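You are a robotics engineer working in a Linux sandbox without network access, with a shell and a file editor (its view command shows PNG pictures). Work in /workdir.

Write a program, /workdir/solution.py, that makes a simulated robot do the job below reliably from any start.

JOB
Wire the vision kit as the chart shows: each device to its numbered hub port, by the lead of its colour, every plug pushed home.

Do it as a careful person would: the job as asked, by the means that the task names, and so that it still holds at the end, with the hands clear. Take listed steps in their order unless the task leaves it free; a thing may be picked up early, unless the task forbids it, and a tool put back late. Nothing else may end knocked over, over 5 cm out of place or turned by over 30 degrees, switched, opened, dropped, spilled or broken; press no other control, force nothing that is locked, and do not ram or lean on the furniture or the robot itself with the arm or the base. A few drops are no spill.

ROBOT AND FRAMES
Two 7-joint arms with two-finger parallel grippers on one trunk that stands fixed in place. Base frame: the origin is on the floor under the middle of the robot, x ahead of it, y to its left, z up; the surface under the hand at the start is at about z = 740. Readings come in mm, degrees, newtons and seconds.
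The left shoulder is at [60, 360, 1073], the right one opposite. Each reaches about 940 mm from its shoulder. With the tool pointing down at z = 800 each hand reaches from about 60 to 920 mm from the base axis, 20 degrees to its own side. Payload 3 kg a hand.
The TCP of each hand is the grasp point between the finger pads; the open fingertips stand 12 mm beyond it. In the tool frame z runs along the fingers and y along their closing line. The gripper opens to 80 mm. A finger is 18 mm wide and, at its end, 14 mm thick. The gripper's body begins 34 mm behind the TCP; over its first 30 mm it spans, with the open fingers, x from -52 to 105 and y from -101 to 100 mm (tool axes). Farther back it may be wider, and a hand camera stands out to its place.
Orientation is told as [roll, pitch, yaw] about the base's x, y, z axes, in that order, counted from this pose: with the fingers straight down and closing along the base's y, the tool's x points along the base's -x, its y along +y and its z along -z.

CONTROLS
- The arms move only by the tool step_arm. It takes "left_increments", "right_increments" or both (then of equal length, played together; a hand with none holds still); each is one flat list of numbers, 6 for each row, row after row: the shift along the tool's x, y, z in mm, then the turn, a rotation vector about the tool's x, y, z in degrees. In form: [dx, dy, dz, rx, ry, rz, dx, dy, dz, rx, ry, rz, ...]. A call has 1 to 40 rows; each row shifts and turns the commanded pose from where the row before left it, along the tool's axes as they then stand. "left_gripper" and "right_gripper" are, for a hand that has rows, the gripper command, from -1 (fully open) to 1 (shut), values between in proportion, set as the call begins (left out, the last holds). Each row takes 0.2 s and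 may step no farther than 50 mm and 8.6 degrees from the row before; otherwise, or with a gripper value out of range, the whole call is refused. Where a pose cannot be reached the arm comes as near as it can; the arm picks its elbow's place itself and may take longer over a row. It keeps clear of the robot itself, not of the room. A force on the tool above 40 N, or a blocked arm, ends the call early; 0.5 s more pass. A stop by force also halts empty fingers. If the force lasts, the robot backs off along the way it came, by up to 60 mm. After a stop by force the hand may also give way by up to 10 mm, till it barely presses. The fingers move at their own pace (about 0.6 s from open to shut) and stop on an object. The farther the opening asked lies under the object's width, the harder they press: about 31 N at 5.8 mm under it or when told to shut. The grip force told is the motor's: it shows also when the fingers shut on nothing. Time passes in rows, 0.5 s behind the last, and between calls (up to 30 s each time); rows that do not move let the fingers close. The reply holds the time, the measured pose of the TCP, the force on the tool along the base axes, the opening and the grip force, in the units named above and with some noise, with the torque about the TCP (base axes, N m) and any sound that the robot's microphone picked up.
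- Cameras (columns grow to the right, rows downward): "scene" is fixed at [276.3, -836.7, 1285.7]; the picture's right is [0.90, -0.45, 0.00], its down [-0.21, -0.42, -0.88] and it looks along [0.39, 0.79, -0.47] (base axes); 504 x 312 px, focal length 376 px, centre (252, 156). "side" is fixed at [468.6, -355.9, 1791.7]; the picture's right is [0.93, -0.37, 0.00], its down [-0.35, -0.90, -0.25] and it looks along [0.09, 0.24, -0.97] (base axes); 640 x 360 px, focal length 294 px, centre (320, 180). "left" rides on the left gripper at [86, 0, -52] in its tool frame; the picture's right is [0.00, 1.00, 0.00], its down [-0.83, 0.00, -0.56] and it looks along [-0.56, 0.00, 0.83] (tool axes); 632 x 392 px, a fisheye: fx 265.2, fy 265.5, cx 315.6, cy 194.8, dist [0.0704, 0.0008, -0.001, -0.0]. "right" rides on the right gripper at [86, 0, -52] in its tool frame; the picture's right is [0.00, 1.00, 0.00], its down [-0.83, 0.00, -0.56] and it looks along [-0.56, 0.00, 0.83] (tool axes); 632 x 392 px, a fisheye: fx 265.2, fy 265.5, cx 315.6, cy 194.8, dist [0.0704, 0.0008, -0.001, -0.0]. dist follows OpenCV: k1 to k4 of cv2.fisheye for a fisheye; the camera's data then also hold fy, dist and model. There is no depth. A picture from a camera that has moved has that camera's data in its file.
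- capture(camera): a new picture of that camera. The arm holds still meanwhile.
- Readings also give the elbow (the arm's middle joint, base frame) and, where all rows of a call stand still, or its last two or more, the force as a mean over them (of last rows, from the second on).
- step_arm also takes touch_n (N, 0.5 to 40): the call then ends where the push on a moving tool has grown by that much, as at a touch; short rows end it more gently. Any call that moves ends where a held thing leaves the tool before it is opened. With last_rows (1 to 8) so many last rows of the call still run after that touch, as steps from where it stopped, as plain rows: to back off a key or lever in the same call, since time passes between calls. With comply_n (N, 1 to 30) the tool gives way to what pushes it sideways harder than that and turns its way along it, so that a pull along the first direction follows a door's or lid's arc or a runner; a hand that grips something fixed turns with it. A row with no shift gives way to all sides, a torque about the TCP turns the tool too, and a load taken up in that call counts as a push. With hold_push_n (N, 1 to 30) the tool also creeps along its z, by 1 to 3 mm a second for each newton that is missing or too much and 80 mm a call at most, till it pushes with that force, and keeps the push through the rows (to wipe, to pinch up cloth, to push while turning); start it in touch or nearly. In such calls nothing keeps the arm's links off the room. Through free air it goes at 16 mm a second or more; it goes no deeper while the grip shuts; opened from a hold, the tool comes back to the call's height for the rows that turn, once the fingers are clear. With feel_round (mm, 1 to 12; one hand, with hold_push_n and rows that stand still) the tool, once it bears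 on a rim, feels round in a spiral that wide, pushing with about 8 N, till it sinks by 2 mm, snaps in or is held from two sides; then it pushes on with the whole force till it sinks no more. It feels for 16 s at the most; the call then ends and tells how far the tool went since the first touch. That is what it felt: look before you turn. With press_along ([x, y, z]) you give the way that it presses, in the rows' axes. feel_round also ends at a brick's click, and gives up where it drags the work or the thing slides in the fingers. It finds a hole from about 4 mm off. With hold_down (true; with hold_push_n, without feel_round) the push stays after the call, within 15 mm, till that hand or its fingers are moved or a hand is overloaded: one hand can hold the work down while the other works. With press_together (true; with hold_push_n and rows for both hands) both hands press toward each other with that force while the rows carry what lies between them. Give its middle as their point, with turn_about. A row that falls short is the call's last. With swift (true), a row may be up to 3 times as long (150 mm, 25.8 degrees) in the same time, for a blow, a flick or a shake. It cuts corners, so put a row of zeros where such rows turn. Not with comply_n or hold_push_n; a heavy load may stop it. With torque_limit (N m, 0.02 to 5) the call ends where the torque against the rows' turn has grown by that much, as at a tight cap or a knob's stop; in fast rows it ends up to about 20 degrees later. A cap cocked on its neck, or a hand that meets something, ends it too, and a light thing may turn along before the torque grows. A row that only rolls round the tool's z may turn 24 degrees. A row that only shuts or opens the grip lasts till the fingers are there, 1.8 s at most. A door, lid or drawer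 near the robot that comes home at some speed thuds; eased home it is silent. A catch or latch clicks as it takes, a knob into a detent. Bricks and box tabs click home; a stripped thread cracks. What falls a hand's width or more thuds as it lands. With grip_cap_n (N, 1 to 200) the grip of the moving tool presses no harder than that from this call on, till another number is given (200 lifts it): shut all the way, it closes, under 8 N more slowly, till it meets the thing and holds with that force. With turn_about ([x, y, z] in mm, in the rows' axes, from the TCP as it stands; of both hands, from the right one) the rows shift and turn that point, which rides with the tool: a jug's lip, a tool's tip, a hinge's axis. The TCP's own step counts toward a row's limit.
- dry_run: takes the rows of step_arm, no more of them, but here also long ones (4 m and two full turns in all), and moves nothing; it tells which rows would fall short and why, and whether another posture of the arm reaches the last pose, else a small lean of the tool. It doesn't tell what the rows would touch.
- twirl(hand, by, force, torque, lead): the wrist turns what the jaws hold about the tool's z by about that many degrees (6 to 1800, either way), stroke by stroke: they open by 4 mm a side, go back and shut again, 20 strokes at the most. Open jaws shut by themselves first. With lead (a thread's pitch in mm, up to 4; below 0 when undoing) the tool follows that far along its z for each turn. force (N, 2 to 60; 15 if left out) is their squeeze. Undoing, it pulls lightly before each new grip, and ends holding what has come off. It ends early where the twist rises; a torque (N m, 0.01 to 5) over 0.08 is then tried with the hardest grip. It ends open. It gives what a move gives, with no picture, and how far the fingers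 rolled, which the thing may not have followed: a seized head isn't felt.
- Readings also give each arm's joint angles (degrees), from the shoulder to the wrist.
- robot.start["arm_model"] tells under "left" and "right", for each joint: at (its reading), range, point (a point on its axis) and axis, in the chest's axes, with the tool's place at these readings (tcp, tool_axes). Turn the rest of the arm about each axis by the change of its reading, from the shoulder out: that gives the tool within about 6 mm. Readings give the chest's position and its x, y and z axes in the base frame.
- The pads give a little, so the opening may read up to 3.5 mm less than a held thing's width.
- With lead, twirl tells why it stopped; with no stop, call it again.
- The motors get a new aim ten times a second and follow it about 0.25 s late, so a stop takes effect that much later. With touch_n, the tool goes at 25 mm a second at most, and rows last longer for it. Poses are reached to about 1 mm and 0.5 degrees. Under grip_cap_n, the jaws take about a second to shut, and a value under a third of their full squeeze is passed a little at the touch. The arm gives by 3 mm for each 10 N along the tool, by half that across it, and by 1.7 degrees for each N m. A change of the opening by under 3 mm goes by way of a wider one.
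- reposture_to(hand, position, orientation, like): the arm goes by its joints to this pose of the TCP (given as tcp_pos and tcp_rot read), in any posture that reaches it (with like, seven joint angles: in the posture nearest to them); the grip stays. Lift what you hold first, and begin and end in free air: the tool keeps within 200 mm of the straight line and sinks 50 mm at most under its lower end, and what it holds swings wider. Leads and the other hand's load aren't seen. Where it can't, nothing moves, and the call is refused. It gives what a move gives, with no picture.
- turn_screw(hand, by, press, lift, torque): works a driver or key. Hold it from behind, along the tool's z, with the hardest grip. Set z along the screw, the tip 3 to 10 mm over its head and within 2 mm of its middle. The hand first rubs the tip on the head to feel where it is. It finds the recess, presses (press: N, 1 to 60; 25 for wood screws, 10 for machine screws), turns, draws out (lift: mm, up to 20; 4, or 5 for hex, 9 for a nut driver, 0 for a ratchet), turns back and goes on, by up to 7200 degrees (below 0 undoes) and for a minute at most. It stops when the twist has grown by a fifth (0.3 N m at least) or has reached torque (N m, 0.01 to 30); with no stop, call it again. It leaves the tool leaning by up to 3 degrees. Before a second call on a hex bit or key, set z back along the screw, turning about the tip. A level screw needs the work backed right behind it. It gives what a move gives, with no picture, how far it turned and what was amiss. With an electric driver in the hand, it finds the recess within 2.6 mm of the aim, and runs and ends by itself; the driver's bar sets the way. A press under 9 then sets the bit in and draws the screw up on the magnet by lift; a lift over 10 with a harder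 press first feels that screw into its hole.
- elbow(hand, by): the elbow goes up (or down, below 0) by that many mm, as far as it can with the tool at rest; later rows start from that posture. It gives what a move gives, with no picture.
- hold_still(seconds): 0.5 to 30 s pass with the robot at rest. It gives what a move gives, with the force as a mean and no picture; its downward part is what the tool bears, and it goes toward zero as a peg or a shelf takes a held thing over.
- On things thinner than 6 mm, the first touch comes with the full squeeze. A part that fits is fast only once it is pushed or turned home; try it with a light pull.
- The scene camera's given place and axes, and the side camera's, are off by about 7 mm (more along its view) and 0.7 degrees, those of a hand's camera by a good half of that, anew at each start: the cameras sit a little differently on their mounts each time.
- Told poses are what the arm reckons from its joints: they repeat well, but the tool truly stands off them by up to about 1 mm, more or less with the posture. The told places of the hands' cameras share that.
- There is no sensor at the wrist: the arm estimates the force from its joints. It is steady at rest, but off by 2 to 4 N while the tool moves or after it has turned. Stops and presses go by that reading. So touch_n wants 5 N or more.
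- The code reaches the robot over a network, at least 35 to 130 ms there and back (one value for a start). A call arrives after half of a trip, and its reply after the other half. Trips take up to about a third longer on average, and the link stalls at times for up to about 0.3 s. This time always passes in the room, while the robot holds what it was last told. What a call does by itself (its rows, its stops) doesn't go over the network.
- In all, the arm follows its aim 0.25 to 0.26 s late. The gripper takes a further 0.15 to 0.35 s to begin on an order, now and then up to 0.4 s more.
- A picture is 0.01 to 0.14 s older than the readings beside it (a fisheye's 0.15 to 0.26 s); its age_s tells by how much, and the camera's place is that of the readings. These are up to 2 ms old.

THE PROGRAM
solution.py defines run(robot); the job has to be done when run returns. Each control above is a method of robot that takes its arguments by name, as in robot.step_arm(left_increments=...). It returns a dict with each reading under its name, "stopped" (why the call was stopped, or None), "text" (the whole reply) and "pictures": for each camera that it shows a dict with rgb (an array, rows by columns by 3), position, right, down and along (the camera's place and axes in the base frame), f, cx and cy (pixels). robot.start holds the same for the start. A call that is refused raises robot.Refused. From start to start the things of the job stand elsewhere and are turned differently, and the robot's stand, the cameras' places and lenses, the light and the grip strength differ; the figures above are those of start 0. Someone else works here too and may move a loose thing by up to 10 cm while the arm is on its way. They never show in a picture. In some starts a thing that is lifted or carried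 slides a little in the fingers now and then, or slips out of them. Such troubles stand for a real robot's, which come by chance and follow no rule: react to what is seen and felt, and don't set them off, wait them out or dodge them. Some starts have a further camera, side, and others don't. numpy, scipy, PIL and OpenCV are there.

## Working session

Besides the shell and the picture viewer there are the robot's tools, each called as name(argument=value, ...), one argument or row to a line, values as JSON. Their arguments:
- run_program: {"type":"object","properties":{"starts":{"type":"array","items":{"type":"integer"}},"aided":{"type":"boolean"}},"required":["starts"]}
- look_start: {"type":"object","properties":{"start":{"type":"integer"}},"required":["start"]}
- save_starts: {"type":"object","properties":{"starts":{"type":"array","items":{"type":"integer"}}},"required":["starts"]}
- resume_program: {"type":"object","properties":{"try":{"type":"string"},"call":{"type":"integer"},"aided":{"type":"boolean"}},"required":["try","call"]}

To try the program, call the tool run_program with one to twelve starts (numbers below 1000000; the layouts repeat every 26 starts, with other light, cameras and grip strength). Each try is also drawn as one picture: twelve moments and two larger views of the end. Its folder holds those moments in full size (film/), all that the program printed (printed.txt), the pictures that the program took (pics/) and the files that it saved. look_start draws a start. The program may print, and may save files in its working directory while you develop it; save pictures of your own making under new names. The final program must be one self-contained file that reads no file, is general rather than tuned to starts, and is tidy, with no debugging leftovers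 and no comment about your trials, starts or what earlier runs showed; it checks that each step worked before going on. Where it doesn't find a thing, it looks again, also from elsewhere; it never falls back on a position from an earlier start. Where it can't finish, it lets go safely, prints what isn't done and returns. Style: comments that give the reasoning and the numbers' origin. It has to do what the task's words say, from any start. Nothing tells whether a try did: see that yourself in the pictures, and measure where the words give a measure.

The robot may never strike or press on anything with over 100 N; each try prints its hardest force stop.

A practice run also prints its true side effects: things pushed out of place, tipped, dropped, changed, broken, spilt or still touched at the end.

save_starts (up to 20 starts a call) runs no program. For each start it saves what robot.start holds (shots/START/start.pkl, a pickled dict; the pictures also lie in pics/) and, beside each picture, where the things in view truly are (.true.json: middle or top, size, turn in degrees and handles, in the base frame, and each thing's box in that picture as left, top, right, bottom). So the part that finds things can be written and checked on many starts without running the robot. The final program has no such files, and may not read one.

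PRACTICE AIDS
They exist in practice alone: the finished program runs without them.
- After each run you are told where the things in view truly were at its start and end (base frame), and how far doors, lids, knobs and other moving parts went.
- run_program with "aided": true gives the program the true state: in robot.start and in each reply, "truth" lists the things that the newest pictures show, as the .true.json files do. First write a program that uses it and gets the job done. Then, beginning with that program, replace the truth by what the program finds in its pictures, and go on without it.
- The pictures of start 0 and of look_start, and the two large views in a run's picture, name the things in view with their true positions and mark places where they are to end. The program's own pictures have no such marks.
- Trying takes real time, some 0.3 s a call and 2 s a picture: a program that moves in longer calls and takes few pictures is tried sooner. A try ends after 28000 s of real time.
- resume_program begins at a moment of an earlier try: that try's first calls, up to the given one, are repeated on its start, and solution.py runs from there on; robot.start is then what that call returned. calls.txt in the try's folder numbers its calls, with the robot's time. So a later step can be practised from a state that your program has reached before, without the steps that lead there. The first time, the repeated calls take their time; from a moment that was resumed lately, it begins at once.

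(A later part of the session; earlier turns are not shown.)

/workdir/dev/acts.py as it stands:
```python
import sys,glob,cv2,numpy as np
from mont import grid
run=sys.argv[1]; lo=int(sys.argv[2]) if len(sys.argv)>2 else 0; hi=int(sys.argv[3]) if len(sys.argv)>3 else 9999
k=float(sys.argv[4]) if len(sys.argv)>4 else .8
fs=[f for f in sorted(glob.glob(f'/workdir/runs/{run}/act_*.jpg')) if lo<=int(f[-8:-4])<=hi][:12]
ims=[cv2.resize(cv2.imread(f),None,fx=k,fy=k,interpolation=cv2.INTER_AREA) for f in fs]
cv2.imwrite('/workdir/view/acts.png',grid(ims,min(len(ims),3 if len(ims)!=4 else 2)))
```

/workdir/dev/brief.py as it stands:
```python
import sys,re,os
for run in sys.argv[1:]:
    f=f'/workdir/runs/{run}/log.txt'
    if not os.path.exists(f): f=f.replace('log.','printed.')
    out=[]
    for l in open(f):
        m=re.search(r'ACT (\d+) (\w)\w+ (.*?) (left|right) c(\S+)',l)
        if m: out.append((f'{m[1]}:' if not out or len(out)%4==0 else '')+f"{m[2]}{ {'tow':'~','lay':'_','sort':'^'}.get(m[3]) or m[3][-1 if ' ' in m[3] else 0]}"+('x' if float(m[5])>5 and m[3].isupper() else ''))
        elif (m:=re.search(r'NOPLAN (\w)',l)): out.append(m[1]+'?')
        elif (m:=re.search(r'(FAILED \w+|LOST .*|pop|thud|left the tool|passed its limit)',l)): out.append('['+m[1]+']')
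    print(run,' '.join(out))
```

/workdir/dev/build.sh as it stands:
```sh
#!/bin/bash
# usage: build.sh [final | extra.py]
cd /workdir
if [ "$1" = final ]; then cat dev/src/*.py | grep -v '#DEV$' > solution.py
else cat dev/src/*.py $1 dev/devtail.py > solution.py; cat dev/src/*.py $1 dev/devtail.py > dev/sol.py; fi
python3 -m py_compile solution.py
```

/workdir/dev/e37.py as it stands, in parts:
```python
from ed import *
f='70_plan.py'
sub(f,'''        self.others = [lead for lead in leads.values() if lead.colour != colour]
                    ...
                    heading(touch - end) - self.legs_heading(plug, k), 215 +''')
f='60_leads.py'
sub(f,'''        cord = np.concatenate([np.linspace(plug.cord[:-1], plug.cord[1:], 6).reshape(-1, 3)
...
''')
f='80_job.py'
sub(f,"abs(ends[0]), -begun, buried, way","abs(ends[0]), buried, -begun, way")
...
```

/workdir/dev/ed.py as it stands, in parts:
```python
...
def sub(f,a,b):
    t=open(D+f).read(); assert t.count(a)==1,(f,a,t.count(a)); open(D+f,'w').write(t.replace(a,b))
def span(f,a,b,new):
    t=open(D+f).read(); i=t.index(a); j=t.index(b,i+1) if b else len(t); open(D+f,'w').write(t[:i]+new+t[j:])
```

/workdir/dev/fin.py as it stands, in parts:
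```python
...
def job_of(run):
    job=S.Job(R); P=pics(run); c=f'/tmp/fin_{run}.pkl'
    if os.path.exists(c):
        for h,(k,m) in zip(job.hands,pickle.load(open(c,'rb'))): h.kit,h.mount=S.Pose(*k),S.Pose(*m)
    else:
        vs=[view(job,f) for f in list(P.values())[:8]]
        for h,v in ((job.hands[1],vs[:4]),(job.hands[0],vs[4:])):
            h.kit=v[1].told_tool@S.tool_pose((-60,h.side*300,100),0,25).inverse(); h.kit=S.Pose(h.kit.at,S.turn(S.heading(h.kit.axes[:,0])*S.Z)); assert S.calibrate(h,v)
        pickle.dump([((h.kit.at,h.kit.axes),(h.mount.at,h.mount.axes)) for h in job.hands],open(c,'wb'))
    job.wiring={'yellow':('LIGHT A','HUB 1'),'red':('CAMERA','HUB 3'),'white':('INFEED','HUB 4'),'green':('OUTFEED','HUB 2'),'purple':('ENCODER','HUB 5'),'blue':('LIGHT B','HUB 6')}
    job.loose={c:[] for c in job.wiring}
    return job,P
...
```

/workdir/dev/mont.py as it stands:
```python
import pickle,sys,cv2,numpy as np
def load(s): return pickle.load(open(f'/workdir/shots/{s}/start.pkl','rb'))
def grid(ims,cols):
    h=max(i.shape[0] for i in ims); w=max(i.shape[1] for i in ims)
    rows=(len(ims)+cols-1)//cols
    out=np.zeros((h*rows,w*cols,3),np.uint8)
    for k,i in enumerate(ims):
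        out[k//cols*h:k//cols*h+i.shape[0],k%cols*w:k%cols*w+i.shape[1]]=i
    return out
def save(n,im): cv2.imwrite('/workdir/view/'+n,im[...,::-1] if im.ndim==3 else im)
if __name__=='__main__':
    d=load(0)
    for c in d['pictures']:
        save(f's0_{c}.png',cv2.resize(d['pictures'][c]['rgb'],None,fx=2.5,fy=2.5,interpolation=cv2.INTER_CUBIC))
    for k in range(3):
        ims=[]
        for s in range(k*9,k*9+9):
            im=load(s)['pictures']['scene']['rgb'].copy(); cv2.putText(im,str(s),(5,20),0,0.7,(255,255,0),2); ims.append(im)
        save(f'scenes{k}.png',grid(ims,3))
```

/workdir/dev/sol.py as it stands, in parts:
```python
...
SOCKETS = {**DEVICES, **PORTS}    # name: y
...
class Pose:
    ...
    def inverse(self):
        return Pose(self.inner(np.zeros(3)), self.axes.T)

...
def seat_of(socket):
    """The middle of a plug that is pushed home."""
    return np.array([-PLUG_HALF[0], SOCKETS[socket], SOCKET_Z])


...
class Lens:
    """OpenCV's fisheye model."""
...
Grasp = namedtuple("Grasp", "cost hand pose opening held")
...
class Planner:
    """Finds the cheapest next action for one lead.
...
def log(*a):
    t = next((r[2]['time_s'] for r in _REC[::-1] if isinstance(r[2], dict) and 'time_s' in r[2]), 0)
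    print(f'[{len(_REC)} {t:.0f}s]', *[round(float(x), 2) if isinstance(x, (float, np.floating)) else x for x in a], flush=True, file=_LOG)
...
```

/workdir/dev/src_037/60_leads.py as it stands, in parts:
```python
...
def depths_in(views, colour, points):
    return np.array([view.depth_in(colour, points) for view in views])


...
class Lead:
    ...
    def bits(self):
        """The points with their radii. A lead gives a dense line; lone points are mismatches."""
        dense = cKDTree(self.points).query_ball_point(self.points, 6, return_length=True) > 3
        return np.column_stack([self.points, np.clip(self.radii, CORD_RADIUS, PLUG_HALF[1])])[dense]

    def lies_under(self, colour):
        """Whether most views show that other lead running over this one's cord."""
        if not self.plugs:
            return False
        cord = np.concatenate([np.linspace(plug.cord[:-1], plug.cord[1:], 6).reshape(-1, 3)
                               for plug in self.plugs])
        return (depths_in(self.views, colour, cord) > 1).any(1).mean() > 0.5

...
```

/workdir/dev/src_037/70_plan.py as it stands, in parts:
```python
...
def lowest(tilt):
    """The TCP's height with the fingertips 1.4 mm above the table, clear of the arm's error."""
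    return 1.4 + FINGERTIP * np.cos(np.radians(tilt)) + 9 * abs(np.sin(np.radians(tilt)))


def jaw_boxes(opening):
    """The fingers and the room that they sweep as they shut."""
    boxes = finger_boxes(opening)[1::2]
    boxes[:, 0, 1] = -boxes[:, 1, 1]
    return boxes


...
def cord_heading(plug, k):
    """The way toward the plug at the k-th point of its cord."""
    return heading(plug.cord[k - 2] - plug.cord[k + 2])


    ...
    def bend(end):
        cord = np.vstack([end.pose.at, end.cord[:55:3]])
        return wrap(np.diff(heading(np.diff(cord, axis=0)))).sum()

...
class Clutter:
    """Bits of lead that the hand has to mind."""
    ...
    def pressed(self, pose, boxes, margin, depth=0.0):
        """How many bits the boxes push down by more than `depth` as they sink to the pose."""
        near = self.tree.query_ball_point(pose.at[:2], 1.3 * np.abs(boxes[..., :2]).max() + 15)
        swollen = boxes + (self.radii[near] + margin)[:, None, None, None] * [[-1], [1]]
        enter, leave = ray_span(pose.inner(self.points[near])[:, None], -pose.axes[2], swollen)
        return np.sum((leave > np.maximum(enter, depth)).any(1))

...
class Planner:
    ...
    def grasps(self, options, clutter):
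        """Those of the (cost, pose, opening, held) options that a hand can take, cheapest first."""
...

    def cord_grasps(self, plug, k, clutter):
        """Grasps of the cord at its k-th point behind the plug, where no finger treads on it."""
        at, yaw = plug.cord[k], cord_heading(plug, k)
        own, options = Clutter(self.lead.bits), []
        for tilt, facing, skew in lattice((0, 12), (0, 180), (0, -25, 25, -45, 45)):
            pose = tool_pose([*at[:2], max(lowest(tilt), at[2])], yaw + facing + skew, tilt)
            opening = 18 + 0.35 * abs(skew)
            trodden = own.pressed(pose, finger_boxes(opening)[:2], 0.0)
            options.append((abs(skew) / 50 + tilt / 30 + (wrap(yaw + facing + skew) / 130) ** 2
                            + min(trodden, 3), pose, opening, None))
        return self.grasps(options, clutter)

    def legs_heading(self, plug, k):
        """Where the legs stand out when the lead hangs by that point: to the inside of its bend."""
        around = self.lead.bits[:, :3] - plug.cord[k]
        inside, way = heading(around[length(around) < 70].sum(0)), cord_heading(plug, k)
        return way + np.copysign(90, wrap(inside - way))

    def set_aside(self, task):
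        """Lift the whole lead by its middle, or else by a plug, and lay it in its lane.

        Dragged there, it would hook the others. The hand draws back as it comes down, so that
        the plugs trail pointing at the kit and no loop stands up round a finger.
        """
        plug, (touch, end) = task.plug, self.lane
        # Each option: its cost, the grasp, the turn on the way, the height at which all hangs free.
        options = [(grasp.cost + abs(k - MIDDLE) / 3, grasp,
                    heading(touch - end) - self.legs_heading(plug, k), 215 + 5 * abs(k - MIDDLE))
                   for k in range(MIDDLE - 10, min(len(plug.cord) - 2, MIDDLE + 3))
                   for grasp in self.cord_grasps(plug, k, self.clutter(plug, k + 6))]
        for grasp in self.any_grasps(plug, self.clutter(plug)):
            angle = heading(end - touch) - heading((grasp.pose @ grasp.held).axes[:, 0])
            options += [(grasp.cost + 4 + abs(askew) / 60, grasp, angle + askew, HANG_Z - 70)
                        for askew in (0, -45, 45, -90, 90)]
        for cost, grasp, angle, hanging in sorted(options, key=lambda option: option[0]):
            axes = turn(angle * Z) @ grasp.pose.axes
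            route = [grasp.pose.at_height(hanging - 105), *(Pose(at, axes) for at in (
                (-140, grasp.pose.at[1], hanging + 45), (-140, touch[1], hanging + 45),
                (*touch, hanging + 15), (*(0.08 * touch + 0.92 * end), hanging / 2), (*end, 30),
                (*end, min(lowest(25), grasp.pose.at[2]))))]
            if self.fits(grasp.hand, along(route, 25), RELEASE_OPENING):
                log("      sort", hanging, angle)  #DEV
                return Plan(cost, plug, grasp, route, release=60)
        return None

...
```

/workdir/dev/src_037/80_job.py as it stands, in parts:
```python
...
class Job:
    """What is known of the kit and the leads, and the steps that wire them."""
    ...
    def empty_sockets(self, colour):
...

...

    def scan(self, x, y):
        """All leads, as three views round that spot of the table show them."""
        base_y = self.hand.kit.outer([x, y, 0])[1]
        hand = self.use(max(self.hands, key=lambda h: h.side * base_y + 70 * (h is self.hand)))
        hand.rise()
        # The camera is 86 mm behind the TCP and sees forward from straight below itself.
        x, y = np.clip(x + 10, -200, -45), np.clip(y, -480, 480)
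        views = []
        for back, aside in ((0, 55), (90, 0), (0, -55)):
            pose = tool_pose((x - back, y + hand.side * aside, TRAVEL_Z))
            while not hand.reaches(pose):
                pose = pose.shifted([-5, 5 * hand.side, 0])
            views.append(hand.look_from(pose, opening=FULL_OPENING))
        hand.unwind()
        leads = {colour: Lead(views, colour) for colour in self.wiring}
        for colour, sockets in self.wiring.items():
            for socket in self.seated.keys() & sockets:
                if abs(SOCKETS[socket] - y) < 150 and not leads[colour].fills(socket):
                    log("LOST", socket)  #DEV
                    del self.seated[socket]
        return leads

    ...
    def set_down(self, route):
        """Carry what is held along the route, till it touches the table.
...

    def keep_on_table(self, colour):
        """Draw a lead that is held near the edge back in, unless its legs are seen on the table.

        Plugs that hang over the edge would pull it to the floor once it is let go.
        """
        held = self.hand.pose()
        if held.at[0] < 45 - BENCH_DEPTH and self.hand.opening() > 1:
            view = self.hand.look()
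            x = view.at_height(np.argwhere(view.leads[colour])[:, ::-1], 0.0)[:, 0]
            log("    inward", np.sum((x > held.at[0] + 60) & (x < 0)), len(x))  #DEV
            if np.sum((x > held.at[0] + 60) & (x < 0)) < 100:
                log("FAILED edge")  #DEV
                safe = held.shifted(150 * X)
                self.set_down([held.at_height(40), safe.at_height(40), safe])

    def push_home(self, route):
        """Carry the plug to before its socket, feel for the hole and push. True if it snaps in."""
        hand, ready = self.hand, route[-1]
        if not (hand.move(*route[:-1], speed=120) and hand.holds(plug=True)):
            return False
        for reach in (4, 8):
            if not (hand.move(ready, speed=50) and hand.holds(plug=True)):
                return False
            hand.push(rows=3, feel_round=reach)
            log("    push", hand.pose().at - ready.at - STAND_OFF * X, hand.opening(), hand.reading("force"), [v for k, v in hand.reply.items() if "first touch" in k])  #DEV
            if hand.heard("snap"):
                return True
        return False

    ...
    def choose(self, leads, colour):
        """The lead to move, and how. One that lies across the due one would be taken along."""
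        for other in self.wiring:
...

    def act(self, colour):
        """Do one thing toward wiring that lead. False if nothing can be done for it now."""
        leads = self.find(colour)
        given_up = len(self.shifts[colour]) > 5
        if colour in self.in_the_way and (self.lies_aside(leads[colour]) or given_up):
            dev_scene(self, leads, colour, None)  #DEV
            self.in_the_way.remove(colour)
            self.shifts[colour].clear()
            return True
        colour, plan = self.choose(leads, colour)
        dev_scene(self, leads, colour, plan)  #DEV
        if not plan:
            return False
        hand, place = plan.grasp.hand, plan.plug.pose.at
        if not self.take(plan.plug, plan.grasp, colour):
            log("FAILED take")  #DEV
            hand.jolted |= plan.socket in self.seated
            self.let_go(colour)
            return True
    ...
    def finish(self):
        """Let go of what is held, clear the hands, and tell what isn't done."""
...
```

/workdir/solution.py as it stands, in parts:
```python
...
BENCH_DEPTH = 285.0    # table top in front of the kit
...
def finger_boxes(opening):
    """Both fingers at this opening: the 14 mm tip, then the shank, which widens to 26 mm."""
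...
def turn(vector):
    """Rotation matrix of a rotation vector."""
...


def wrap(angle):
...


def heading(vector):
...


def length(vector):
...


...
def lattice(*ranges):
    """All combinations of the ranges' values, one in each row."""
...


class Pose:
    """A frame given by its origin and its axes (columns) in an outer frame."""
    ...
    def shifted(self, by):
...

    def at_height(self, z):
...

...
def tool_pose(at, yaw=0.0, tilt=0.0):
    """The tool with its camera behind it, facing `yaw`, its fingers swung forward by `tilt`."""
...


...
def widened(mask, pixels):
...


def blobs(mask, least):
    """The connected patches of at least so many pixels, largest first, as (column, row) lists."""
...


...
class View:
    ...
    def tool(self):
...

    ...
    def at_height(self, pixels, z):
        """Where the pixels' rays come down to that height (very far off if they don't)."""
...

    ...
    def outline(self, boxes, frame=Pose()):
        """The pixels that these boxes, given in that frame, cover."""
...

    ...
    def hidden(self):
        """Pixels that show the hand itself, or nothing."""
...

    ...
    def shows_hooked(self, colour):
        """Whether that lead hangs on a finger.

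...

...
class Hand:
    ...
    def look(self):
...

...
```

```bash
cd /workdir/dev; cat > e39.py <<'E'
from ed import *
sub('80_job.py','''    def scan(self, x, y):
        """All leads, as three views round that spot of the table show them."""
''','''    def scan(self, x, y, earlier=()):
        """All leads, as three views round that spot of the table and any earlier ones show them."""
''')
sub('80_job.py','''        views = []
        for back, aside''','''        views = list(earlier)
        for back, aside''')
sub('80_job.py','''        colour, plan = self.choose(leads, colour)
        dev_scene''','''        due = colour
        colour, plan = self.choose(leads, due)
        if plan and not plan.grasp.held and not leads[colour].shows_height(plan.grasp.pose.at):
            # A twisted lead's bend stands on edge, and in one view that looks like lying flat.
            leads = self.scan(*plan.grasp.pose.at[:2], leads[colour].views)
            colour, plan = self.choose(leads, due)
        dev_scene''')
sub('60_leads.py','''    def lies_under(self, colour):''','''    def shows_height(self, at):
        """Whether at least two views would show a cord that stood up at that place."""
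        return np.isfinite(depths_in(self.views, self.colour, at[None] + 30 * Z)).sum() > 1

    def lies_under(self, colour):''')
span('80_job.py','''    def keep_on_table(self, colour):''','''    def push_home''','''    def keep_on_table(self, colour):
        """Draw a lead that is held near the edge back in, unless it is seen to lie safely.

        A plug that hangs over the edge pulls the lead to the floor once it is let go, and a
        strand that lies on a finger is lifted and may swing its plug out there.
        """
        held = self.hand.pose()
        if held.at[0] < 45 - BENCH_DEPTH and self.hand.opening() > 1:
            view = self.hand.look()
            x = view.at_height(np.argwhere(view.leads[colour])[:, ::-1], 0.0)[:, 0]
            inward, outside = np.sum((x > held.at[0] + 60) & (x < 0)), np.sum(x < -BENCH_DEPTH)
            log("    inward", inward, outside, view.shows_hooked(colour))  #DEV
            if inward < 100 or outside > 100 or view.shows_hooked(colour):
                log("FAILED edge")  #DEV
                safe = held.shifted(150 * X)
                self.set_down([held.shifted(25 * Z), safe.shifted(25 * Z), safe])

''')
span('70_plan.py','''    def cord_grasps(self''','''    def set_aside''','''    def cord_grasps(self, plug, k, clutter):
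        """Grasps of the cord at its k-th point behind the plug, where no finger treads on it.

        A second strand above that point would come to lie on a finger's ledge.
        """
        at, yaw = plug.cord[k], cord_heading(plug, k)
        own, options = Clutter(self.lead.bits), []
        above = Clutter(self.lead.bits[own.points[:, 2] > at[2] + 12])
        for tilt, facing, skew in lattice((0, 12), (0, 180), (0, -25, 25, -45, 45)):
            pose = tool_pose([*at[:2], max(lowest(tilt), at[2])], yaw + facing + skew, tilt)
            opening = 18 + 0.35 * abs(skew)
            trodden = own.pressed(pose, finger_boxes(opening)[:2], 0.0)
            trapped = above.pressed(pose, jaw_boxes(opening)[:1], 0.0)
            options.append((abs(skew) / 50 + tilt / 30 + (wrap(yaw + facing + skew) / 130) ** 2
                            + min(trodden, 3) + min(trapped, 4), pose, opening, None))
        return self.grasps(options, clutter)

    def legs_heading(self, plug, k):
        """Where the legs stand out when the lead hangs by that point: to the inside of its bend.

        That is across the cord if the bend lies flat, and along it if the bend stands on edge.
        """
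        around = self.lead.bits[:, :3] - plug.cord[k]
        inside, way = heading(around[length(around) < 70].sum(0)), cord_heading(plug, k)
        return way + 90 * round(wrap(inside - way) / 90)

''')
sub('70_plan.py','''            axes = turn(angle * Z) @ grasp.pose.axes
            route = [grasp.pose.at_height(hanging - 105), *(Pose(at, axes) for at in (
                (-140, grasp.pose.at[1], hanging + 45), (-140, touch[1], hanging + 45),
                (*touch, hanging + 15), (*(0.08 * touch + 0.92 * end), hanging / 2), (*end, 30),
                (*end, min(lowest(25), grasp.pose.at[2]))))]
''','''            axes = turn(angle * Z) @ grasp.pose.axes
            # A bend on edge stands 50 mm high, and would keep a kink if it were pressed down.
            low = min(grasp.pose.at[2], lowest(25) if grasp.held else 50)
            route = [grasp.pose.at_height(hanging - 105), *(Pose(at, axes) for at in (
                (-140, grasp.pose.at[1], hanging + 45), (-140, touch[1], hanging + 45),
                (*touch, hanging + 15), (*(0.08 * touch + 0.92 * end), hanging / 2),
                (*end, low + 16), (*end, low)))]
''')
E
python3 e39.py; ./build.sh dev/x1.py; cp final_038.py ../solution.py
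cat > t_edge.py <<'E'
import sys; from fin import *; from mont import grid
S.log=lambda *a:0
for run in sys.argv[1:]:
    job,P=job_of(run); out=[]
    for i,f in P.items():
        t=tool(job,f)
        if t.at[2]<60 and t.at[0]<-230:
            plug=(run[9:],i) in (('294635',240),('646002',156),('199423',261))
            v=view(job,f,12 if plug else 3); near=S.widened(v.outline(S.finger_boxes(3),v.tool),15)
            c=max(S.COLOURS,key=lambda c:(v.leads[c]&near).sum()*(0.3 if c=='white' else 1))
            if (run[9:],i)==('217719',150): c='white'
            x=v.at_height(np.argwhere(v.leads[c])[:,::-1],0.0)[:,0]
            out.append(f"{i}{c[0]}{'P'*plug} {np.sum((x>t.at[0]+60)&(x<0))}/{np.sum(x<-285)}/{max([v.hidden[b[:,1],b[:,0]].sum() for b in S.blobs(v.leads[c],1200)],default=0)}")
    print(run,' | '.join(out))
E
python3 t_edge.py $(cd ../runs; ls -d 037_* 038_*)
```

```text
037_start217719 64b 3429/0/160 | 85y 3059/0/197 | 150w 3212/3752/0 | 178w 2099/6929/0
037_start294635 64b 2939/0/182 | 97y 3361/0/276 | 240rP 374/0/0
037_start315670 64p 2501/0/391 | 84b 2869/0/269 | 117y 3095/0/245 | 188r 3041/0/237
037_start502241 65b 3092/0/170 | 86y 3164/0/451
037_start55488 64p 2787/0/165 | 84b 3130/0/169 | 105y 3213/0/483 | 188r 2953/0/337
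037_start563751 64b 3174/0/170 | 86y 3242/0/193
037_start597796 64p 2429/0/125 | 84b 3289/0/175 | 105y 3376/0/239 | 189r 3078/0/276
037_start634056 64b 3536/0/249 | 97y 2719/0/220 | 281r 3537/0/834
037_start646002 65p 2726/0/185 | 92y 3227/0/188 | 156bP 1121/0/392
037_start656149 64b 2994/0/177 | 97y 2614/0/851 | 169g 2629/0/185 | 229b 3039/0/166
037_start821094 64b 3369/0/103 | 97y 3093/0/284
037_start85150 64b 3148/0/168 | 97y 3205/0/284 | 209p 1902/0/1335
038_start199423 64b 2950/0/82 | 97y 3028/0/258 | 261rP 332/0/511
038_start225767 64b 2880/0/169 | 85y 3238/0/218 | 204p 1604/0/85
038_start316376 64p 2167/0/433 | 84b 2793/0/178 | 106y 3411/0/301
038_start377394 65p 2338/0/159 | 85b 2873/0/184 | 118y 2933/0/138 | 190r 2825/0/294
038_start593665 65b 3035/0/236 | 98y 3100/0/215
038_start610381 64b 3036/0/168 | 97y 3045/0/193 | 230g 1485/259/570 | 256b 469/0/0
038_start626106 64b 3128/0/151 | 97y 3023/0/242 | 259p 2030/0/2399
038_start637998 64b 3205/0/98 | 91y 3017/0/279
038_start779517 64b 2858/0/188 | 98y 3903/0/341
038_start807068 64b 2999/0/153 | 97y 3382/0/243
038_start876747 64b 3035/0/487 | 97y 2896/0/166
038_start959432 64p 2764/0/182 | 85b 3066/0/787 | 118y 3261/0/266
```

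```bash
cd /workdir/dev; sed -i 's|{np.sum(x<-285)}/.*")$|{np.sum(v.leads[c]\&v.hidden)}")|' t_edge.py; python3 t_edge.py $(cd ../runs; ls -d 037_* 038_*)
```

```text
037_start217719 64b 3429/292 | 85y 3059/355 | 150w 3212/0 | 178w 2099/0
037_start294635 64b 2939/287 | 97y 3361/404 | 240rP 374/433
037_start315670 64p 2501/556 | 84b 2869/408 | 117y 3095/313 | 188r 3041/323
037_start502241 65b 3092/283 | 86y 3164/686
037_start55488 64p 2787/326 | 84b 3130/290 | 105y 3213/483 | 188r 2953/395
037_start563751 64b 3174/260 | 86y 3242/269
037_start597796 64p 2429/274 | 84b 3289/295 | 105y 3376/416 | 189r 3078/341
037_start634056 64b 3536/380 | 97y 2719/501 | 281r 3537/1014
037_start646002 65p 2726/287 | 92y 3227/277 | 156bP 1121/456
037_start656149 64b 2994/342 | 97y 2614/1051 | 169g 2629/310 | 229b 3039/304
037_start821094 64b 3369/232 | 97y 3093/388
037_start85150 64b 3148/328 | 97y 3205/387 | 209p 1902/1738
038_start199423 64b 2950/198 | 97y 3028/464 | 261rP 332/739
038_start225767 64b 2880/264 | 85y 3238/399 | 204p 1604/250
038_start316376 64p 2167/814 | 84b 2793/344 | 106y 3411/546
038_start377394 65p 2338/328 | 85b 2873/322 | 118y 2933/399 | 190r 2825/341
038_start593665 65b 3035/456 | 98y 3100/405
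038_start610381 64b 3036/316 | 97y 3045/368 | 230g 1485/809 | 256b 469/372
038_start626106 64b 3128/297 | 97y 3023/410 | 259p 2030/2506
038_start637998 64b 3205/229 | 91y 3017/450
038_start779517 64b 2858/350 | 98y 3903/341
038_start807068 64b 2999/297 | 97y 3382/361
038_start876747 64b 3035/655 | 97y 2896/411
038_start959432 64p 2764/344 | 85b 3066/789 | 118y 3261/366
```

```bash
cd /workdir/dev; cat > e39b.py <<'E'
from ed import *
span('80_job.py','''            x = view.at_height(np.argwhere(view.leads[colour])''','''                log("FAILED edge")''','''            x = view.at_height(np.argwhere(view.leads[colour])[:, ::-1], 0.0)[:, 0]
            inward = np.sum((x > held.at[0] + 60) & (x < 0))
            log("    inward", inward, np.sum(view.leads[colour] & view.hidden))  #DEV
            # The held strand itself covers up to 1000 pixels of the fingers.
            if inward < 100 or np.sum(view.leads[colour] & view.hidden) > 1400:
''')
E
python3 e39b.py
cat > xr2.py <<'E'
import pickle as _p2, types as _ty, json as _js, glob as _gl
CASES=[('038_start626106',244,'purple','wgr',(-60,-335)),('037_start85150',194,'purple','wg',(-50,-325)),('037_start217719',122,'white','',(-60,-50)),
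       ('037_start217719',141,'white','',(-90,-50)),('038_start610381',247,'green','wp',(-170,-110)),('038_start610381',220,'green','wp',(-70,190)),('036_start103172',419,'red','wgpby',(-100,50))]
def resumed(robot):
    def miss(c): return abs(next(float(l.split()[1]) for l in open(f'/workdir/runs/{c[0]}/calls.txt') if l.split()[0]==str(c[1]))-robot.start['time_s'])
    case=min(CASES,key=miss); log(case,miss(case))
    job=Job(_ty.SimpleNamespace(start=_p2.load(open('/workdir/runs/037_start85150/rec.pkl','rb'))[0]))
    for h,(k,m) in zip(job.hands,_p2.load(open(f'/workdir/dev/cal/fin_{case[0]}.pkl','rb'))):
        h.kit,h.mount,h.robot,h.reply=Pose(*k),Pose(*m),robot,robot.start
        p=_js.load(open(_gl.glob(f'/workdir/runs/{case[0]}/pics/*_{h.name}.json')[0])); p['rgb']=cv2.imread(_gl.glob(f'/workdir/runs/{case[0]}/pics/*_{h.name}.png')[0]); h.lens=Lens(p)
    job.wiring={'yellow':('LIGHT A','HUB 1'),'red':('CAMERA','HUB 3'),'white':('INFEED','HUB 4'),'green':('OUTFEED','HUB 2'),'purple':('ENCODER','HUB 5'),'blue':('LIGHT B','HUB 6')}
    job.loose={c:[] for c in job.wiring}; job.loose[case[2]]=[np.array([*case[4],0.])]
    job.hand=min(job.hands,key=lambda h:h.pose().at[2])
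    for c,ss in job.wiring.items():
        for s in ss:
            if c[0] in case[3]:
                pose=tool_pose(seat_of(s)+[-8.5,0,lowest(25)-6.5],0,25); job.seated[s]=Grasp(0,job.hands[int(SOCKETS[s]<0)],pose,20,pose.inverse()@Pose(seat_of(s)))
    return job,case
def run(robot):
    job,case=resumed(robot)
    for _ in range(8):
        if job.empty_sockets(case[2]):
            for job.daring in (0,15,60):
                if job.act(case[2]): break
    job.finish()
E
python3 - <<'E'
from fin import *
for r in ('036_start103172',): job_of(r)
E
mkdir -p cal; cp /tmp/fin_*.pkl cal/; sed -i "s|/tmp/fin_|/workdir/dev/cal/fin_|" fin.py; ./build.sh dev/xr2.py; grep -B8 "ACT 419" ../runs/036_start103172/log.txt | cut -c1-200
```

```text
[0 0s] calibrated right 25 [-0.7  0.4 -6.9  0.2 -0.4  0.2] [790.4 -49.  740. ] [ 0.  -0.  -0.3] 0.12 0.12
[0 0s] calibrated left 20 [ 0.6  0.7 -1.4 -0.2  0.1  0. ] [790.8 -49.1 740.9] [ 0.  -0.   0.1] 0.09 0.09
[413 708s]     plans [(2.4, 'CAMERA', False), (12.4, 'HUB 3', True)] []
[413 708s] NOPLAN red
[419 720s]     fills HUB 4 0.0 0.0
[419 720s]     fills INFEED 0.0 0.0
[419 720s]     red [(0.84, -173, 109, 7, 95, 1), (0.82, -152, 111, 7, 86, -2)] [180, 190]
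[419 720s]       sort 255 -48.76
[419 720s]       sort 260 -209.86
[419 720s]     plans [(2.5, 'CAMERA', False), (12.4, 'HUB 3', True)] [(19.8, 'lay', 109), (24.4, 'tow', 109), (40.8, 'tow', 111), (17.6, 'sort', 109), (29.0, 'sort', 111)]
[419 720s] ACT 419 red sort left c17.6 [-137.8  -41.5   15. ] yaw -50 tilt 12 open 26.75 -> [-255.  425.   15.] -98 z 300.0
```

resume_program(
  try="038_start626106",
  call=244,
)

```text
start 626106: the program ran to its end; ended at 636 s after 131 calls; force stops 0; side effects: none; picture: runs/039_start626106/film.png
truly, at the start (base frame, mm): yellow lead middle [609.0, -1.0, 743.0]; yellow plug middle [715.0, 50.0, 746.0], turned -76.0 degrees; yellow plug middle [727.0, 3.0, 746.0], turned -76.0 degrees; red lead middle [511.0, 226.0, 740.0]; red plug middle [617.0, 277.0, 746.0], turned -76.0 degrees; red plug middle [629.0, 231.0, 746.0], turned -76.0 degrees; white lead middle [628.0, -172.0, 743.0]; white plug middle [712.0, -89.0, 746.0], turned -57.0 degrees; white plug middle [738.0, -129.0, 746.0], turned -57.0 degrees; green lead middle [689.0, 25.0, 748.0]; green plug middle [734.0, 132.0, 746.0], turned -33.0 degrees; green plug middle [774.0, 106.0, 746.0], turned -33.0 degrees; purple lead middle [629.0, -439.0, 744.0]; purple plug middle [734.0, -383.0, 747.0], turned -75.0 degrees; purple plug middle [747.0, -430.0, 746.0], turned -72.0 degrees; blue lead middle [674.0, -377.0, 743.0]
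truly, at the end (base frame, mm): yellow lead middle [611.0, 432.0, 743.0]; yellow plug middle [740.0, 446.0, 746.0], turned -98.0 degrees; yellow plug middle [708.0, 378.0, 746.0], turned -93.0 degrees; red lead middle [679.0, 35.0, 766.0]; red plug middle [776.0, 155.0, 785.0], turned -90.0 degrees; red plug middle [776.0, -83.0, 785.0], turned -90.0 degrees; white lead middle [672.0, -25.0, 761.0]; white plug middle [776.0, 70.0, 785.0], turned -90.0 degrees; white plug middle [776.0, -117.0, 785.0], turned -90.0 degrees; green lead middle [676.0, -157.0, 762.0]; green plug middle [775.0, -49.0, 784.0], turned -90.0 degrees; green plug middle [776.0, -270.0, 785.0], turned -90.0 degrees; purple lead middle [676.0, -253.0, 774.0]; purple plug middle [776.0, -355.0, 786.0], turned 176.0 degrees; purple plug middle [776.0, -151.0, 785.0], turned -115.0 degrees; blue lead middle [613.0, -625.0, 743.0]
Not done: yellow plug in LIGHT A, yellow plug in HUB 1, blue plug in LIGHT B, blue plug in HUB 6
```

resume_program(
  try="037_start85150",
  call=194,
)

```text
start 85150: the program ran to its end; ended at 505 s after 93 calls; force stops 0; side effects: none; picture: runs/040_start85150/film.png
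truly, at the start (base frame, mm): yellow lead middle [609.0, -1.0, 743.0]; yellow plug middle [715.0, 50.0, 746.0], turned -76.0 degrees; yellow plug middle [727.0, 3.0, 746.0], turned -76.0 degrees; red lead middle [511.0, 226.0, 740.0]; red plug middle [617.0, 277.0, 746.0], turned -76.0 degrees; red plug middle [629.0, 231.0, 746.0], turned -76.0 degrees; white lead middle [628.0, -172.0, 743.0]; white plug middle [712.0, -89.0, 746.0], turned -57.0 degrees; white plug middle [738.0, -129.0, 746.0], turned -57.0 degrees; green lead middle [689.0, 25.0, 748.0]; green plug middle [734.0, 132.0, 746.0], turned -33.0 degrees; green plug middle [774.0, 106.0, 746.0], turned -33.0 degrees; purple lead middle [629.0, -439.0, 744.0]; purple plug middle [734.0, -383.0, 747.0], turned -75.0 degrees; purple plug middle [747.0, -430.0, 746.0], turned -72.0 degrees; blue lead middle [674.0, -377.0, 743.0]
truly, at the end (base frame, mm): yellow lead middle [613.0, 444.0, 743.0]; yellow plug middle [711.0, 495.0, 746.0], turned -84.0 degrees; yellow plug middle [739.0, 447.0, 746.0], turned -76.0 degrees; red lead middle [511.0, 226.0, 740.0]; red plug middle [617.0, 277.0, 746.0], turned -76.0 degrees; red plug middle [629.0, 231.0, 746.0], turned -76.0 degrees; white lead middle [672.0, -24.0, 762.0]; white plug middle [776.0, 70.0, 785.0], turned -90.0 degrees; white plug middle [776.0, -117.0, 785.0], turned -90.0 degrees; green lead middle [676.0, -157.0, 764.0]; green plug middle [776.0, -49.0, 785.0], turned -90.0 degrees; green plug middle [776.0, -270.0, 785.0], turned -90.0 degrees; purple lead middle [675.0, -252.0, 774.0]; purple plug middle [776.0, -355.0, 785.0], turned -116.0 degrees; purple plug middle [776.0, -151.0, 784.0], turned -30.0 degrees; blue lead middle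 [612.0, -627.0, 743.0]
Not done: yellow plug in LIGHT A, yellow plug in HUB 1, red plug in CAMERA, red plug in HUB 3, blue plug in LIGHT B, blue plug in HUB 6
```

resume_program(
  try="037_start217719",
  call=141,
)

```text
start 217719: the program ran to its end; ended at 319 s after 56 calls; force stops 0; side effects: none; picture: runs/041_start217719/film.png
truly, at the start (base frame, mm): yellow lead middle [627.0, -40.0, 743.0]; yellow plug middle [698.0, 55.0, 746.0], turned -47.0 degrees; yellow plug middle [729.0, 17.0, 746.0], turned -49.0 degrees; red lead middle [634.0, 263.0, 743.0]; red plug middle [747.0, 299.0, 746.0], turned -84.0 degrees; red plug middle [752.0, 252.0, 746.0], turned -84.0 degrees; white lead middle [634.0, -171.0, 757.0]; white plug middle [704.0, -79.0, 747.0], turned -129.0 degrees; white plug middle [724.0, -103.0, 746.0], turned 6.0 degrees; green lead middle [600.0, 101.0, 743.0]; green plug middle [682.0, 186.0, 746.0], turned -56.0 degrees; green plug middle [709.0, 146.0, 746.0], turned -56.0 degrees; purple lead middle [669.0, -422.0, 743.0]; purple plug middle [676.0, -304.0, 746.0], turned -15.0 degrees; purple plug middle [723.0, -316.0, 746.0], turned -15.0 degrees; blue lead middle [665.0, -279.0, 743.0]
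truly, at the end (base frame, mm): yellow lead middle [614.0, 482.0, 743.0]; yellow plug middle [743.0, 505.0, 746.0], turned -92.0 degrees; yellow plug middle [711.0, 429.0, 746.0], turned -90.0 degrees; red lead middle [634.0, 263.0, 743.0]; red plug middle [747.0, 299.0, 746.0], turned -84.0 degrees; red plug middle [752.0, 252.0, 746.0], turned -84.0 degrees; white lead middle [671.0, 27.0, 764.0]; white plug middle [776.0, 120.0, 785.0], turned -90.0 degrees; white plug middle [776.0, -67.0, 785.0], turned -90.0 degrees; green lead middle [600.0, 101.0, 743.0]; green plug middle [682.0, 186.0, 746.0], turned -56.0 degrees; green plug middle [709.0, 146.0, 746.0], turned -56.0 degrees; purple lead middle [669.0, -423.0, 743.0]; purple plug middle [680.0, -307.0, 746.0], turned -19.0 degrees; purple plug middle [723.0, -316.0, 746.0], turned -15.0 degrees; blue lead middle [607.0, -595.0, 743.0]
Not done: yellow plug in LIGHT A, yellow plug in HUB 1, red plug in CAMERA, red plug in HUB 3, green plug in OUTFEED, green plug in HUB 2, purple plug in ENCODER, purple plug in HUB 5, blue plug in LIGHT B, blue plug in HUB 6
```

```bash
cd /workdir/dev; python3 brief.py 039_start626106 040_start85150 041_start217719; grep -h -E 'ACT|inward|FAILED|HOOK|plans|grip' ../runs/039_*/log.txt ../runs/040_*/log.txt ../runs/041_*/log.txt | cut -c1-190; python3 acts.py 039_start626106 0 200 0.7
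```

```text
039_start626106 12:p^ p^ p_ p5 101:p_ pE
040_start85150 12:p^ p^ p5 pE
041_start217719 6:w~ wI w4
[6 428s]     plans [(0.0, 'HUB 5', False), (12.6, 'ENCODER', True)] [(27.2, 'tow', -338), (16.6, 'sort', -338)]
[12 435s]     plans [(12.5, 'ENCODER', True)] [(20.2, 'tow', -327), (19.9, 'sort', -327)]
[12 435s] ACT 12 purple sort right c19.9 [-221.6 -423.2   39.7] yaw 25 tilt 0 open 18.0 -> [-255.  -425.    39.7] 33 z 265.0
[17 445s]     grip 3.3 30.3 [-0.   0.3  0. ] [ 0.6  0.4 -0.5]
[21 457s]     inward 1157 948
[32 469s]     plans [(0.0, 'HUB 5', False), (12.6, 'ENCODER', True)] [(20.9, 'tow', -330), (10.0, 'sort', -330)]
[38 478s]     plans [(0.0, 'HUB 5', False), (12.5, 'ENCODER', True)] [(18.7, 'tow', -312), (20.8, 'tow', -330), (13.4, 'sort', -312), (9.4, 'sort', -330)]
[38 478s] ACT 38 purple sort right c9.4 [-256.1 -425.3   47.2] yaw 34 tilt 0 open 18.0 -> [-255.  -425.    47.2] 33 z 265.0
[44 493s]     grip 3.3 29.1 [-0.1 -0.   0.1] [-0.6  0.8 -0.6]
[48 505s]     inward 1104 859
[59 516s]     plans [(0.0, 'HUB 5', False), (12.5, 'ENCODER', True)] [(8.4, 'lay', -308)]
[59 516s] ACT 59 purple lay right c8.4 [-108.5 -308.6   15. ] yaw 91 tilt 12 open 46.16 -> [ -85.  -237.2   15. ] 49 z 25.0
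[65 527s]     grip 12.3 29.6 [ 0.6 -0.  -0.3] [-0.1  0.8  0.7]
[78 543s]     plans [(0.0, 'HUB 5', False), (12.5, 'ENCODER', True)] [(0.2, 'HUB 5', -233)]
[78 543s] ACT 78 purple HUB 5 right c0.2 [ -85.8 -240.    16.1] yaw 43 tilt 25 open 31.04 -> [-38.5 -51.   54.6] 0 z 200.0
[83 552s]     grip 12.1 30.3 [ 0.6 -0.3 -0. ] [1.6 1.  0.4]
[101 580s]     plans [(0.0, 'ENCODER', False)] [(16.0, 'HUB 5!', -51), (7.8, 'lay', -162), (9.2, 'tow', -162)]
[101 580s] ACT 101 purple lay right c7.8 [-136.4 -162.    16.1] yaw 76 tilt 25 open 41.12 -> [-129.  -233.5   16.1] 107 z 50.0
[106 592s]     grip 12.1 30.5 [-0.2 -0.2  0.4] [-0.1  0.7  1.7]
[119 612s]     plans [(0.0, 'ENCODER', False)] [(14.0, 'HUB 5!', -51), (1.0, 'ENCODER', -235)]
[119 612s] ACT 119 purple ENCODER right c1.0 [-128.7 -229.5   16.1] yaw -49 tilt 25 open 36.08 -> [ -38.5 -255.    54.6] 0 z 80.0
[124 621s]     grip 12.3 29.7 [ 0.6  0.1 -0.5] [-0.3 -0.4  1.2]
[6 350s]     plans [(0.8, 'HUB 5', False), (12.6, 'ENCODER', True)] [(9.1, 'tow', -310), (10.8, 'sort', -310)]
[12 358s]     plans [(0.8, 'HUB 5', False), (12.6, 'ENCODER', True)] [(8.8, 'tow', -311), (7.8, 'sort', -311), (12.2, 'sort', -336)]
[12 358s] ACT 12 purple sort right c7.8 [-217.  -413.3   35.2] yaw 22 tilt 0 open 18.0 -> [-255.  -425.    35.2] 33 z 260.0
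[17 371s]     grip 3.1 24.2 [-0.1 -1.2  0.2] [ 1.4  0.9 -1.5]
[21 383s]     inward 1244 1027
[32 395s]     plans [(0.0, 'HUB 5', False), (12.6, 'ENCODER', True)] [(21.4, 'tow', -335), (11.7, 'sort', -335)]
[38 404s]     plans [(0.0, 'HUB 5', False), (12.5, 'ENCODER', True)] [(18.1, 'tow', -315), (13.1, 'sort', -315), (9.4, 'sort', -335)]
[38 404s] ACT 38 purple sort right c9.4 [-251.6 -426.7   48. ] yaw 30 tilt 0 open 18.0 -> [-255. -425.   48.] 33 z 265.0
[43 416s]     grip 3.1 23.7 [-0.5  0.1 -0.2] [-0.6  0.3 -0.3]
[47 429s]     inward 819 752
[58 441s]     plans [(0.0, 'HUB 5', False), (12.8, 'ENCODER', True)] [(1.2, 'HUB 5', -289)]
[58 441s] ACT 58 purple HUB 5 right c1.2 [-134.2 -296.    16.1] yaw 42 tilt 25 open 31.04 -> [-38.5 -51.   54.6] 0 z 200.0
[63 450s]     grip 12.5 23.4 [-0.6  0.4 -0.1] [-0.4 -0.3  0.1]
[81 479s]     plans [(0.0, 'ENCODER', False)] [(16.0, 'HUB 5!', -51), (1.3, 'ENCODER', -183)]
[81 479s] ACT 81 purple ENCODER right c1.3 [-148.7 -175.4   16.1] yaw -63 tilt 25 open 25.04 -> [ -38.5 -255.    54.6] 0 z 80.0
[86 489s]     grip 12.5 24.1 [ 0.7 -0.1 -0.6] [-0.3  1.7 -0.3]
[6 230s]     plans [(0.0, 'INFEED', False), (11.4, 'HUB 4', True)] [(15.9, 'HUB 4', -66), (8.1, 'tow', -45), (10.3, 'sort', -45), (17.3, 'sort', -66)]
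[6 230s] ACT 6 white tow right c8.1 [-185.8  -97.2   24.7] yaw 37 tilt 0 open 18.0 -> [-234.3  -71.2   24.7] 20 z 25.0
[11 240s]     grip 2.6 30.3 [-0.7  0.3 -0.3] [ 1.   1.4 -2. ]
[24 255s]     plans [(0.0, 'INFEED', False), (11.3, 'HUB 4', True)] [(1.8, 'INFEED', -41)]
[24 255s] ACT 24 white INFEED left c1.8 [-147.   -43.7   16.1] yaw 13 tilt 25 open 20.0 -> [-38.5 170.   54.6] 0 z 200.0
[31 269s]     grip 12.2 30.0 [-0.9 -0.4 -0.5] [ 0.  -0.3 -1.2]
[44 294s]     plans [(0.0, 'HUB 4', False)] [(16.0, 'INFEED!', 170), (1.0, 'HUB 4', -49)]
[44 294s] ACT 44 white HUB 4 right c1.0 [-101.5  -42.3   16.4] yaw -45 tilt 25 open 31.04 -> [-38.5 -17.   54.6] 0 z 80.0
[49 303s]     grip 12.2 30.1 [-0.5 -0.6  0.2] [-0.7 -3.2  0. ]
```

View /workdir/view/acts.png

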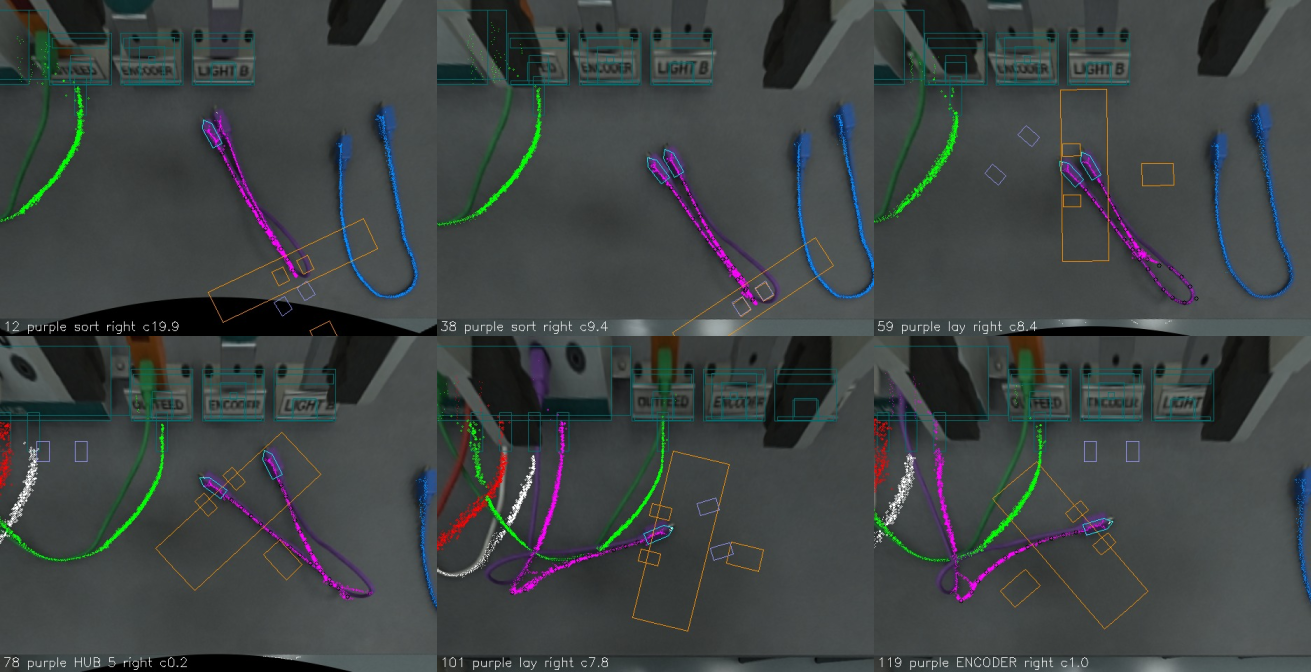

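```bash
cd /workdir/dev; cp xr2.py xr3.py; cat >> xr3.py <<'E'
def _lh(self, plug, k):
    around = self.lead.bits[:, :3] - plug.cord[k]
    inside, way = heading(around[length(around) < 70].sum(0)), cord_heading(plug, k)
    d=wrap(inside - way)
    return way + (np.copysign(90, d) if abs(d)>45 else 70*np.sign(heading(self.lane[0]-self.lane[1])+.01))
Planner.legs_heading=_lh
E
./build.sh dev/xr3.py
```

```text
(no output)
```

resume_program(
  try="038_start626106",
  call=244,
)

```text
start 626106: the program ran to its end; ended at 530 s after 69 calls; force stops 0; side effects: none; picture: runs/042_start626106/film.png
truly, at the start (base frame, mm): yellow lead middle [609.0, -1.0, 743.0]; yellow plug middle [715.0, 50.0, 746.0], turned -76.0 degrees; yellow plug middle [727.0, 3.0, 746.0], turned -76.0 degrees; red lead middle [511.0, 226.0, 740.0]; red plug middle [617.0, 277.0, 746.0], turned -76.0 degrees; red plug middle [629.0, 231.0, 746.0], turned -76.0 degrees; white lead middle [628.0, -172.0, 743.0]; white plug middle [712.0, -89.0, 746.0], turned -57.0 degrees; white plug middle [738.0, -129.0, 746.0], turned -57.0 degrees; green lead middle [689.0, 25.0, 748.0]; green plug middle [734.0, 132.0, 746.0], turned -33.0 degrees; green plug middle [774.0, 106.0, 746.0], turned -33.0 degrees; purple lead middle [629.0, -439.0, 744.0]; purple plug middle [734.0, -383.0, 747.0], turned -75.0 degrees; purple plug middle [747.0, -430.0, 746.0], turned -72.0 degrees; blue lead middle [674.0, -377.0, 743.0]
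truly, at the end (base frame, mm): yellow lead middle [611.0, 432.0, 743.0]; yellow plug middle [740.0, 446.0, 746.0], turned -98.0 degrees; yellow plug middle [708.0, 378.0, 746.0], turned -93.0 degrees; red lead middle [679.0, 35.0, 766.0]; red plug middle [776.0, 155.0, 785.0], turned -90.0 degrees; red plug middle [776.0, -83.0, 785.0], turned -90.0 degrees; white lead middle [672.0, -25.0, 761.0]; white plug middle [776.0, 70.0, 785.0], turned -90.0 degrees; white plug middle [776.0, -117.0, 785.0], turned -90.0 degrees; green lead middle [676.0, -157.0, 763.0]; green plug middle [775.0, -49.0, 784.0], turned -90.0 degrees; green plug middle [776.0, -270.0, 785.0], turned -90.0 degrees; purple lead middle [674.0, -253.0, 771.0]; purple plug middle [776.0, -355.0, 785.0], turned 89.0 degrees; purple plug middle [776.0, -151.0, 786.0], turned -146.0 degrees; blue lead middle [613.0, -625.0, 743.0]
Not done: yellow plug in LIGHT A, yellow plug in HUB 1, blue plug in LIGHT B, blue plug in HUB 6
```

resume_program(
  try="037_start85150",
  call=194,
)

```text
start 85150: the program ran to its end; ended at 614 s after 159 calls; force stops 0; side effects: none; picture: runs/043_start85150/film.png
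truly, at the start (base frame, mm): yellow lead middle [609.0, -1.0, 743.0]; yellow plug middle [715.0, 50.0, 746.0], turned -76.0 degrees; yellow plug middle [727.0, 3.0, 746.0], turned -76.0 degrees; red lead middle [511.0, 226.0, 740.0]; red plug middle [617.0, 277.0, 746.0], turned -76.0 degrees; red plug middle [629.0, 231.0, 746.0], turned -76.0 degrees; white lead middle [628.0, -172.0, 743.0]; white plug middle [712.0, -89.0, 746.0], turned -57.0 degrees; white plug middle [738.0, -129.0, 746.0], turned -57.0 degrees; green lead middle [689.0, 25.0, 748.0]; green plug middle [734.0, 132.0, 746.0], turned -33.0 degrees; green plug middle [774.0, 106.0, 746.0], turned -33.0 degrees; purple lead middle [629.0, -439.0, 744.0]; purple plug middle [734.0, -383.0, 747.0], turned -75.0 degrees; purple plug middle [747.0, -430.0, 746.0], turned -72.0 degrees; blue lead middle [674.0, -377.0, 743.0]
truly, at the end (base frame, mm): yellow lead middle [613.0, 444.0, 743.0]; yellow plug middle [711.0, 495.0, 746.0], turned -84.0 degrees; yellow plug middle [739.0, 447.0, 746.0], turned -76.0 degrees; red lead middle [511.0, 226.0, 740.0]; red plug middle [617.0, 277.0, 746.0], turned -76.0 degrees; red plug middle [629.0, 231.0, 746.0], turned -76.0 degrees; white lead middle [672.0, -24.0, 762.0]; white plug middle [776.0, 70.0, 785.0], turned -90.0 degrees; white plug middle [776.0, -117.0, 785.0], turned -90.0 degrees; green lead middle [676.0, -157.0, 764.0]; green plug middle [776.0, -49.0, 785.0], turned -90.0 degrees; green plug middle [776.0, -270.0, 785.0], turned -90.0 degrees; purple lead middle [674.0, -254.0, 768.0]; purple plug middle [776.0, -355.0, 785.0], turned 90.0 degrees; purple plug middle [776.0, -151.0, 785.0], turned 90.0 degrees; blue lead middle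 [614.0, -638.0, 743.0]
Not done: yellow plug in LIGHT A, yellow plug in HUB 1, red plug in CAMERA, red plug in HUB 3, blue plug in LIGHT B, blue plug in HUB 6
```

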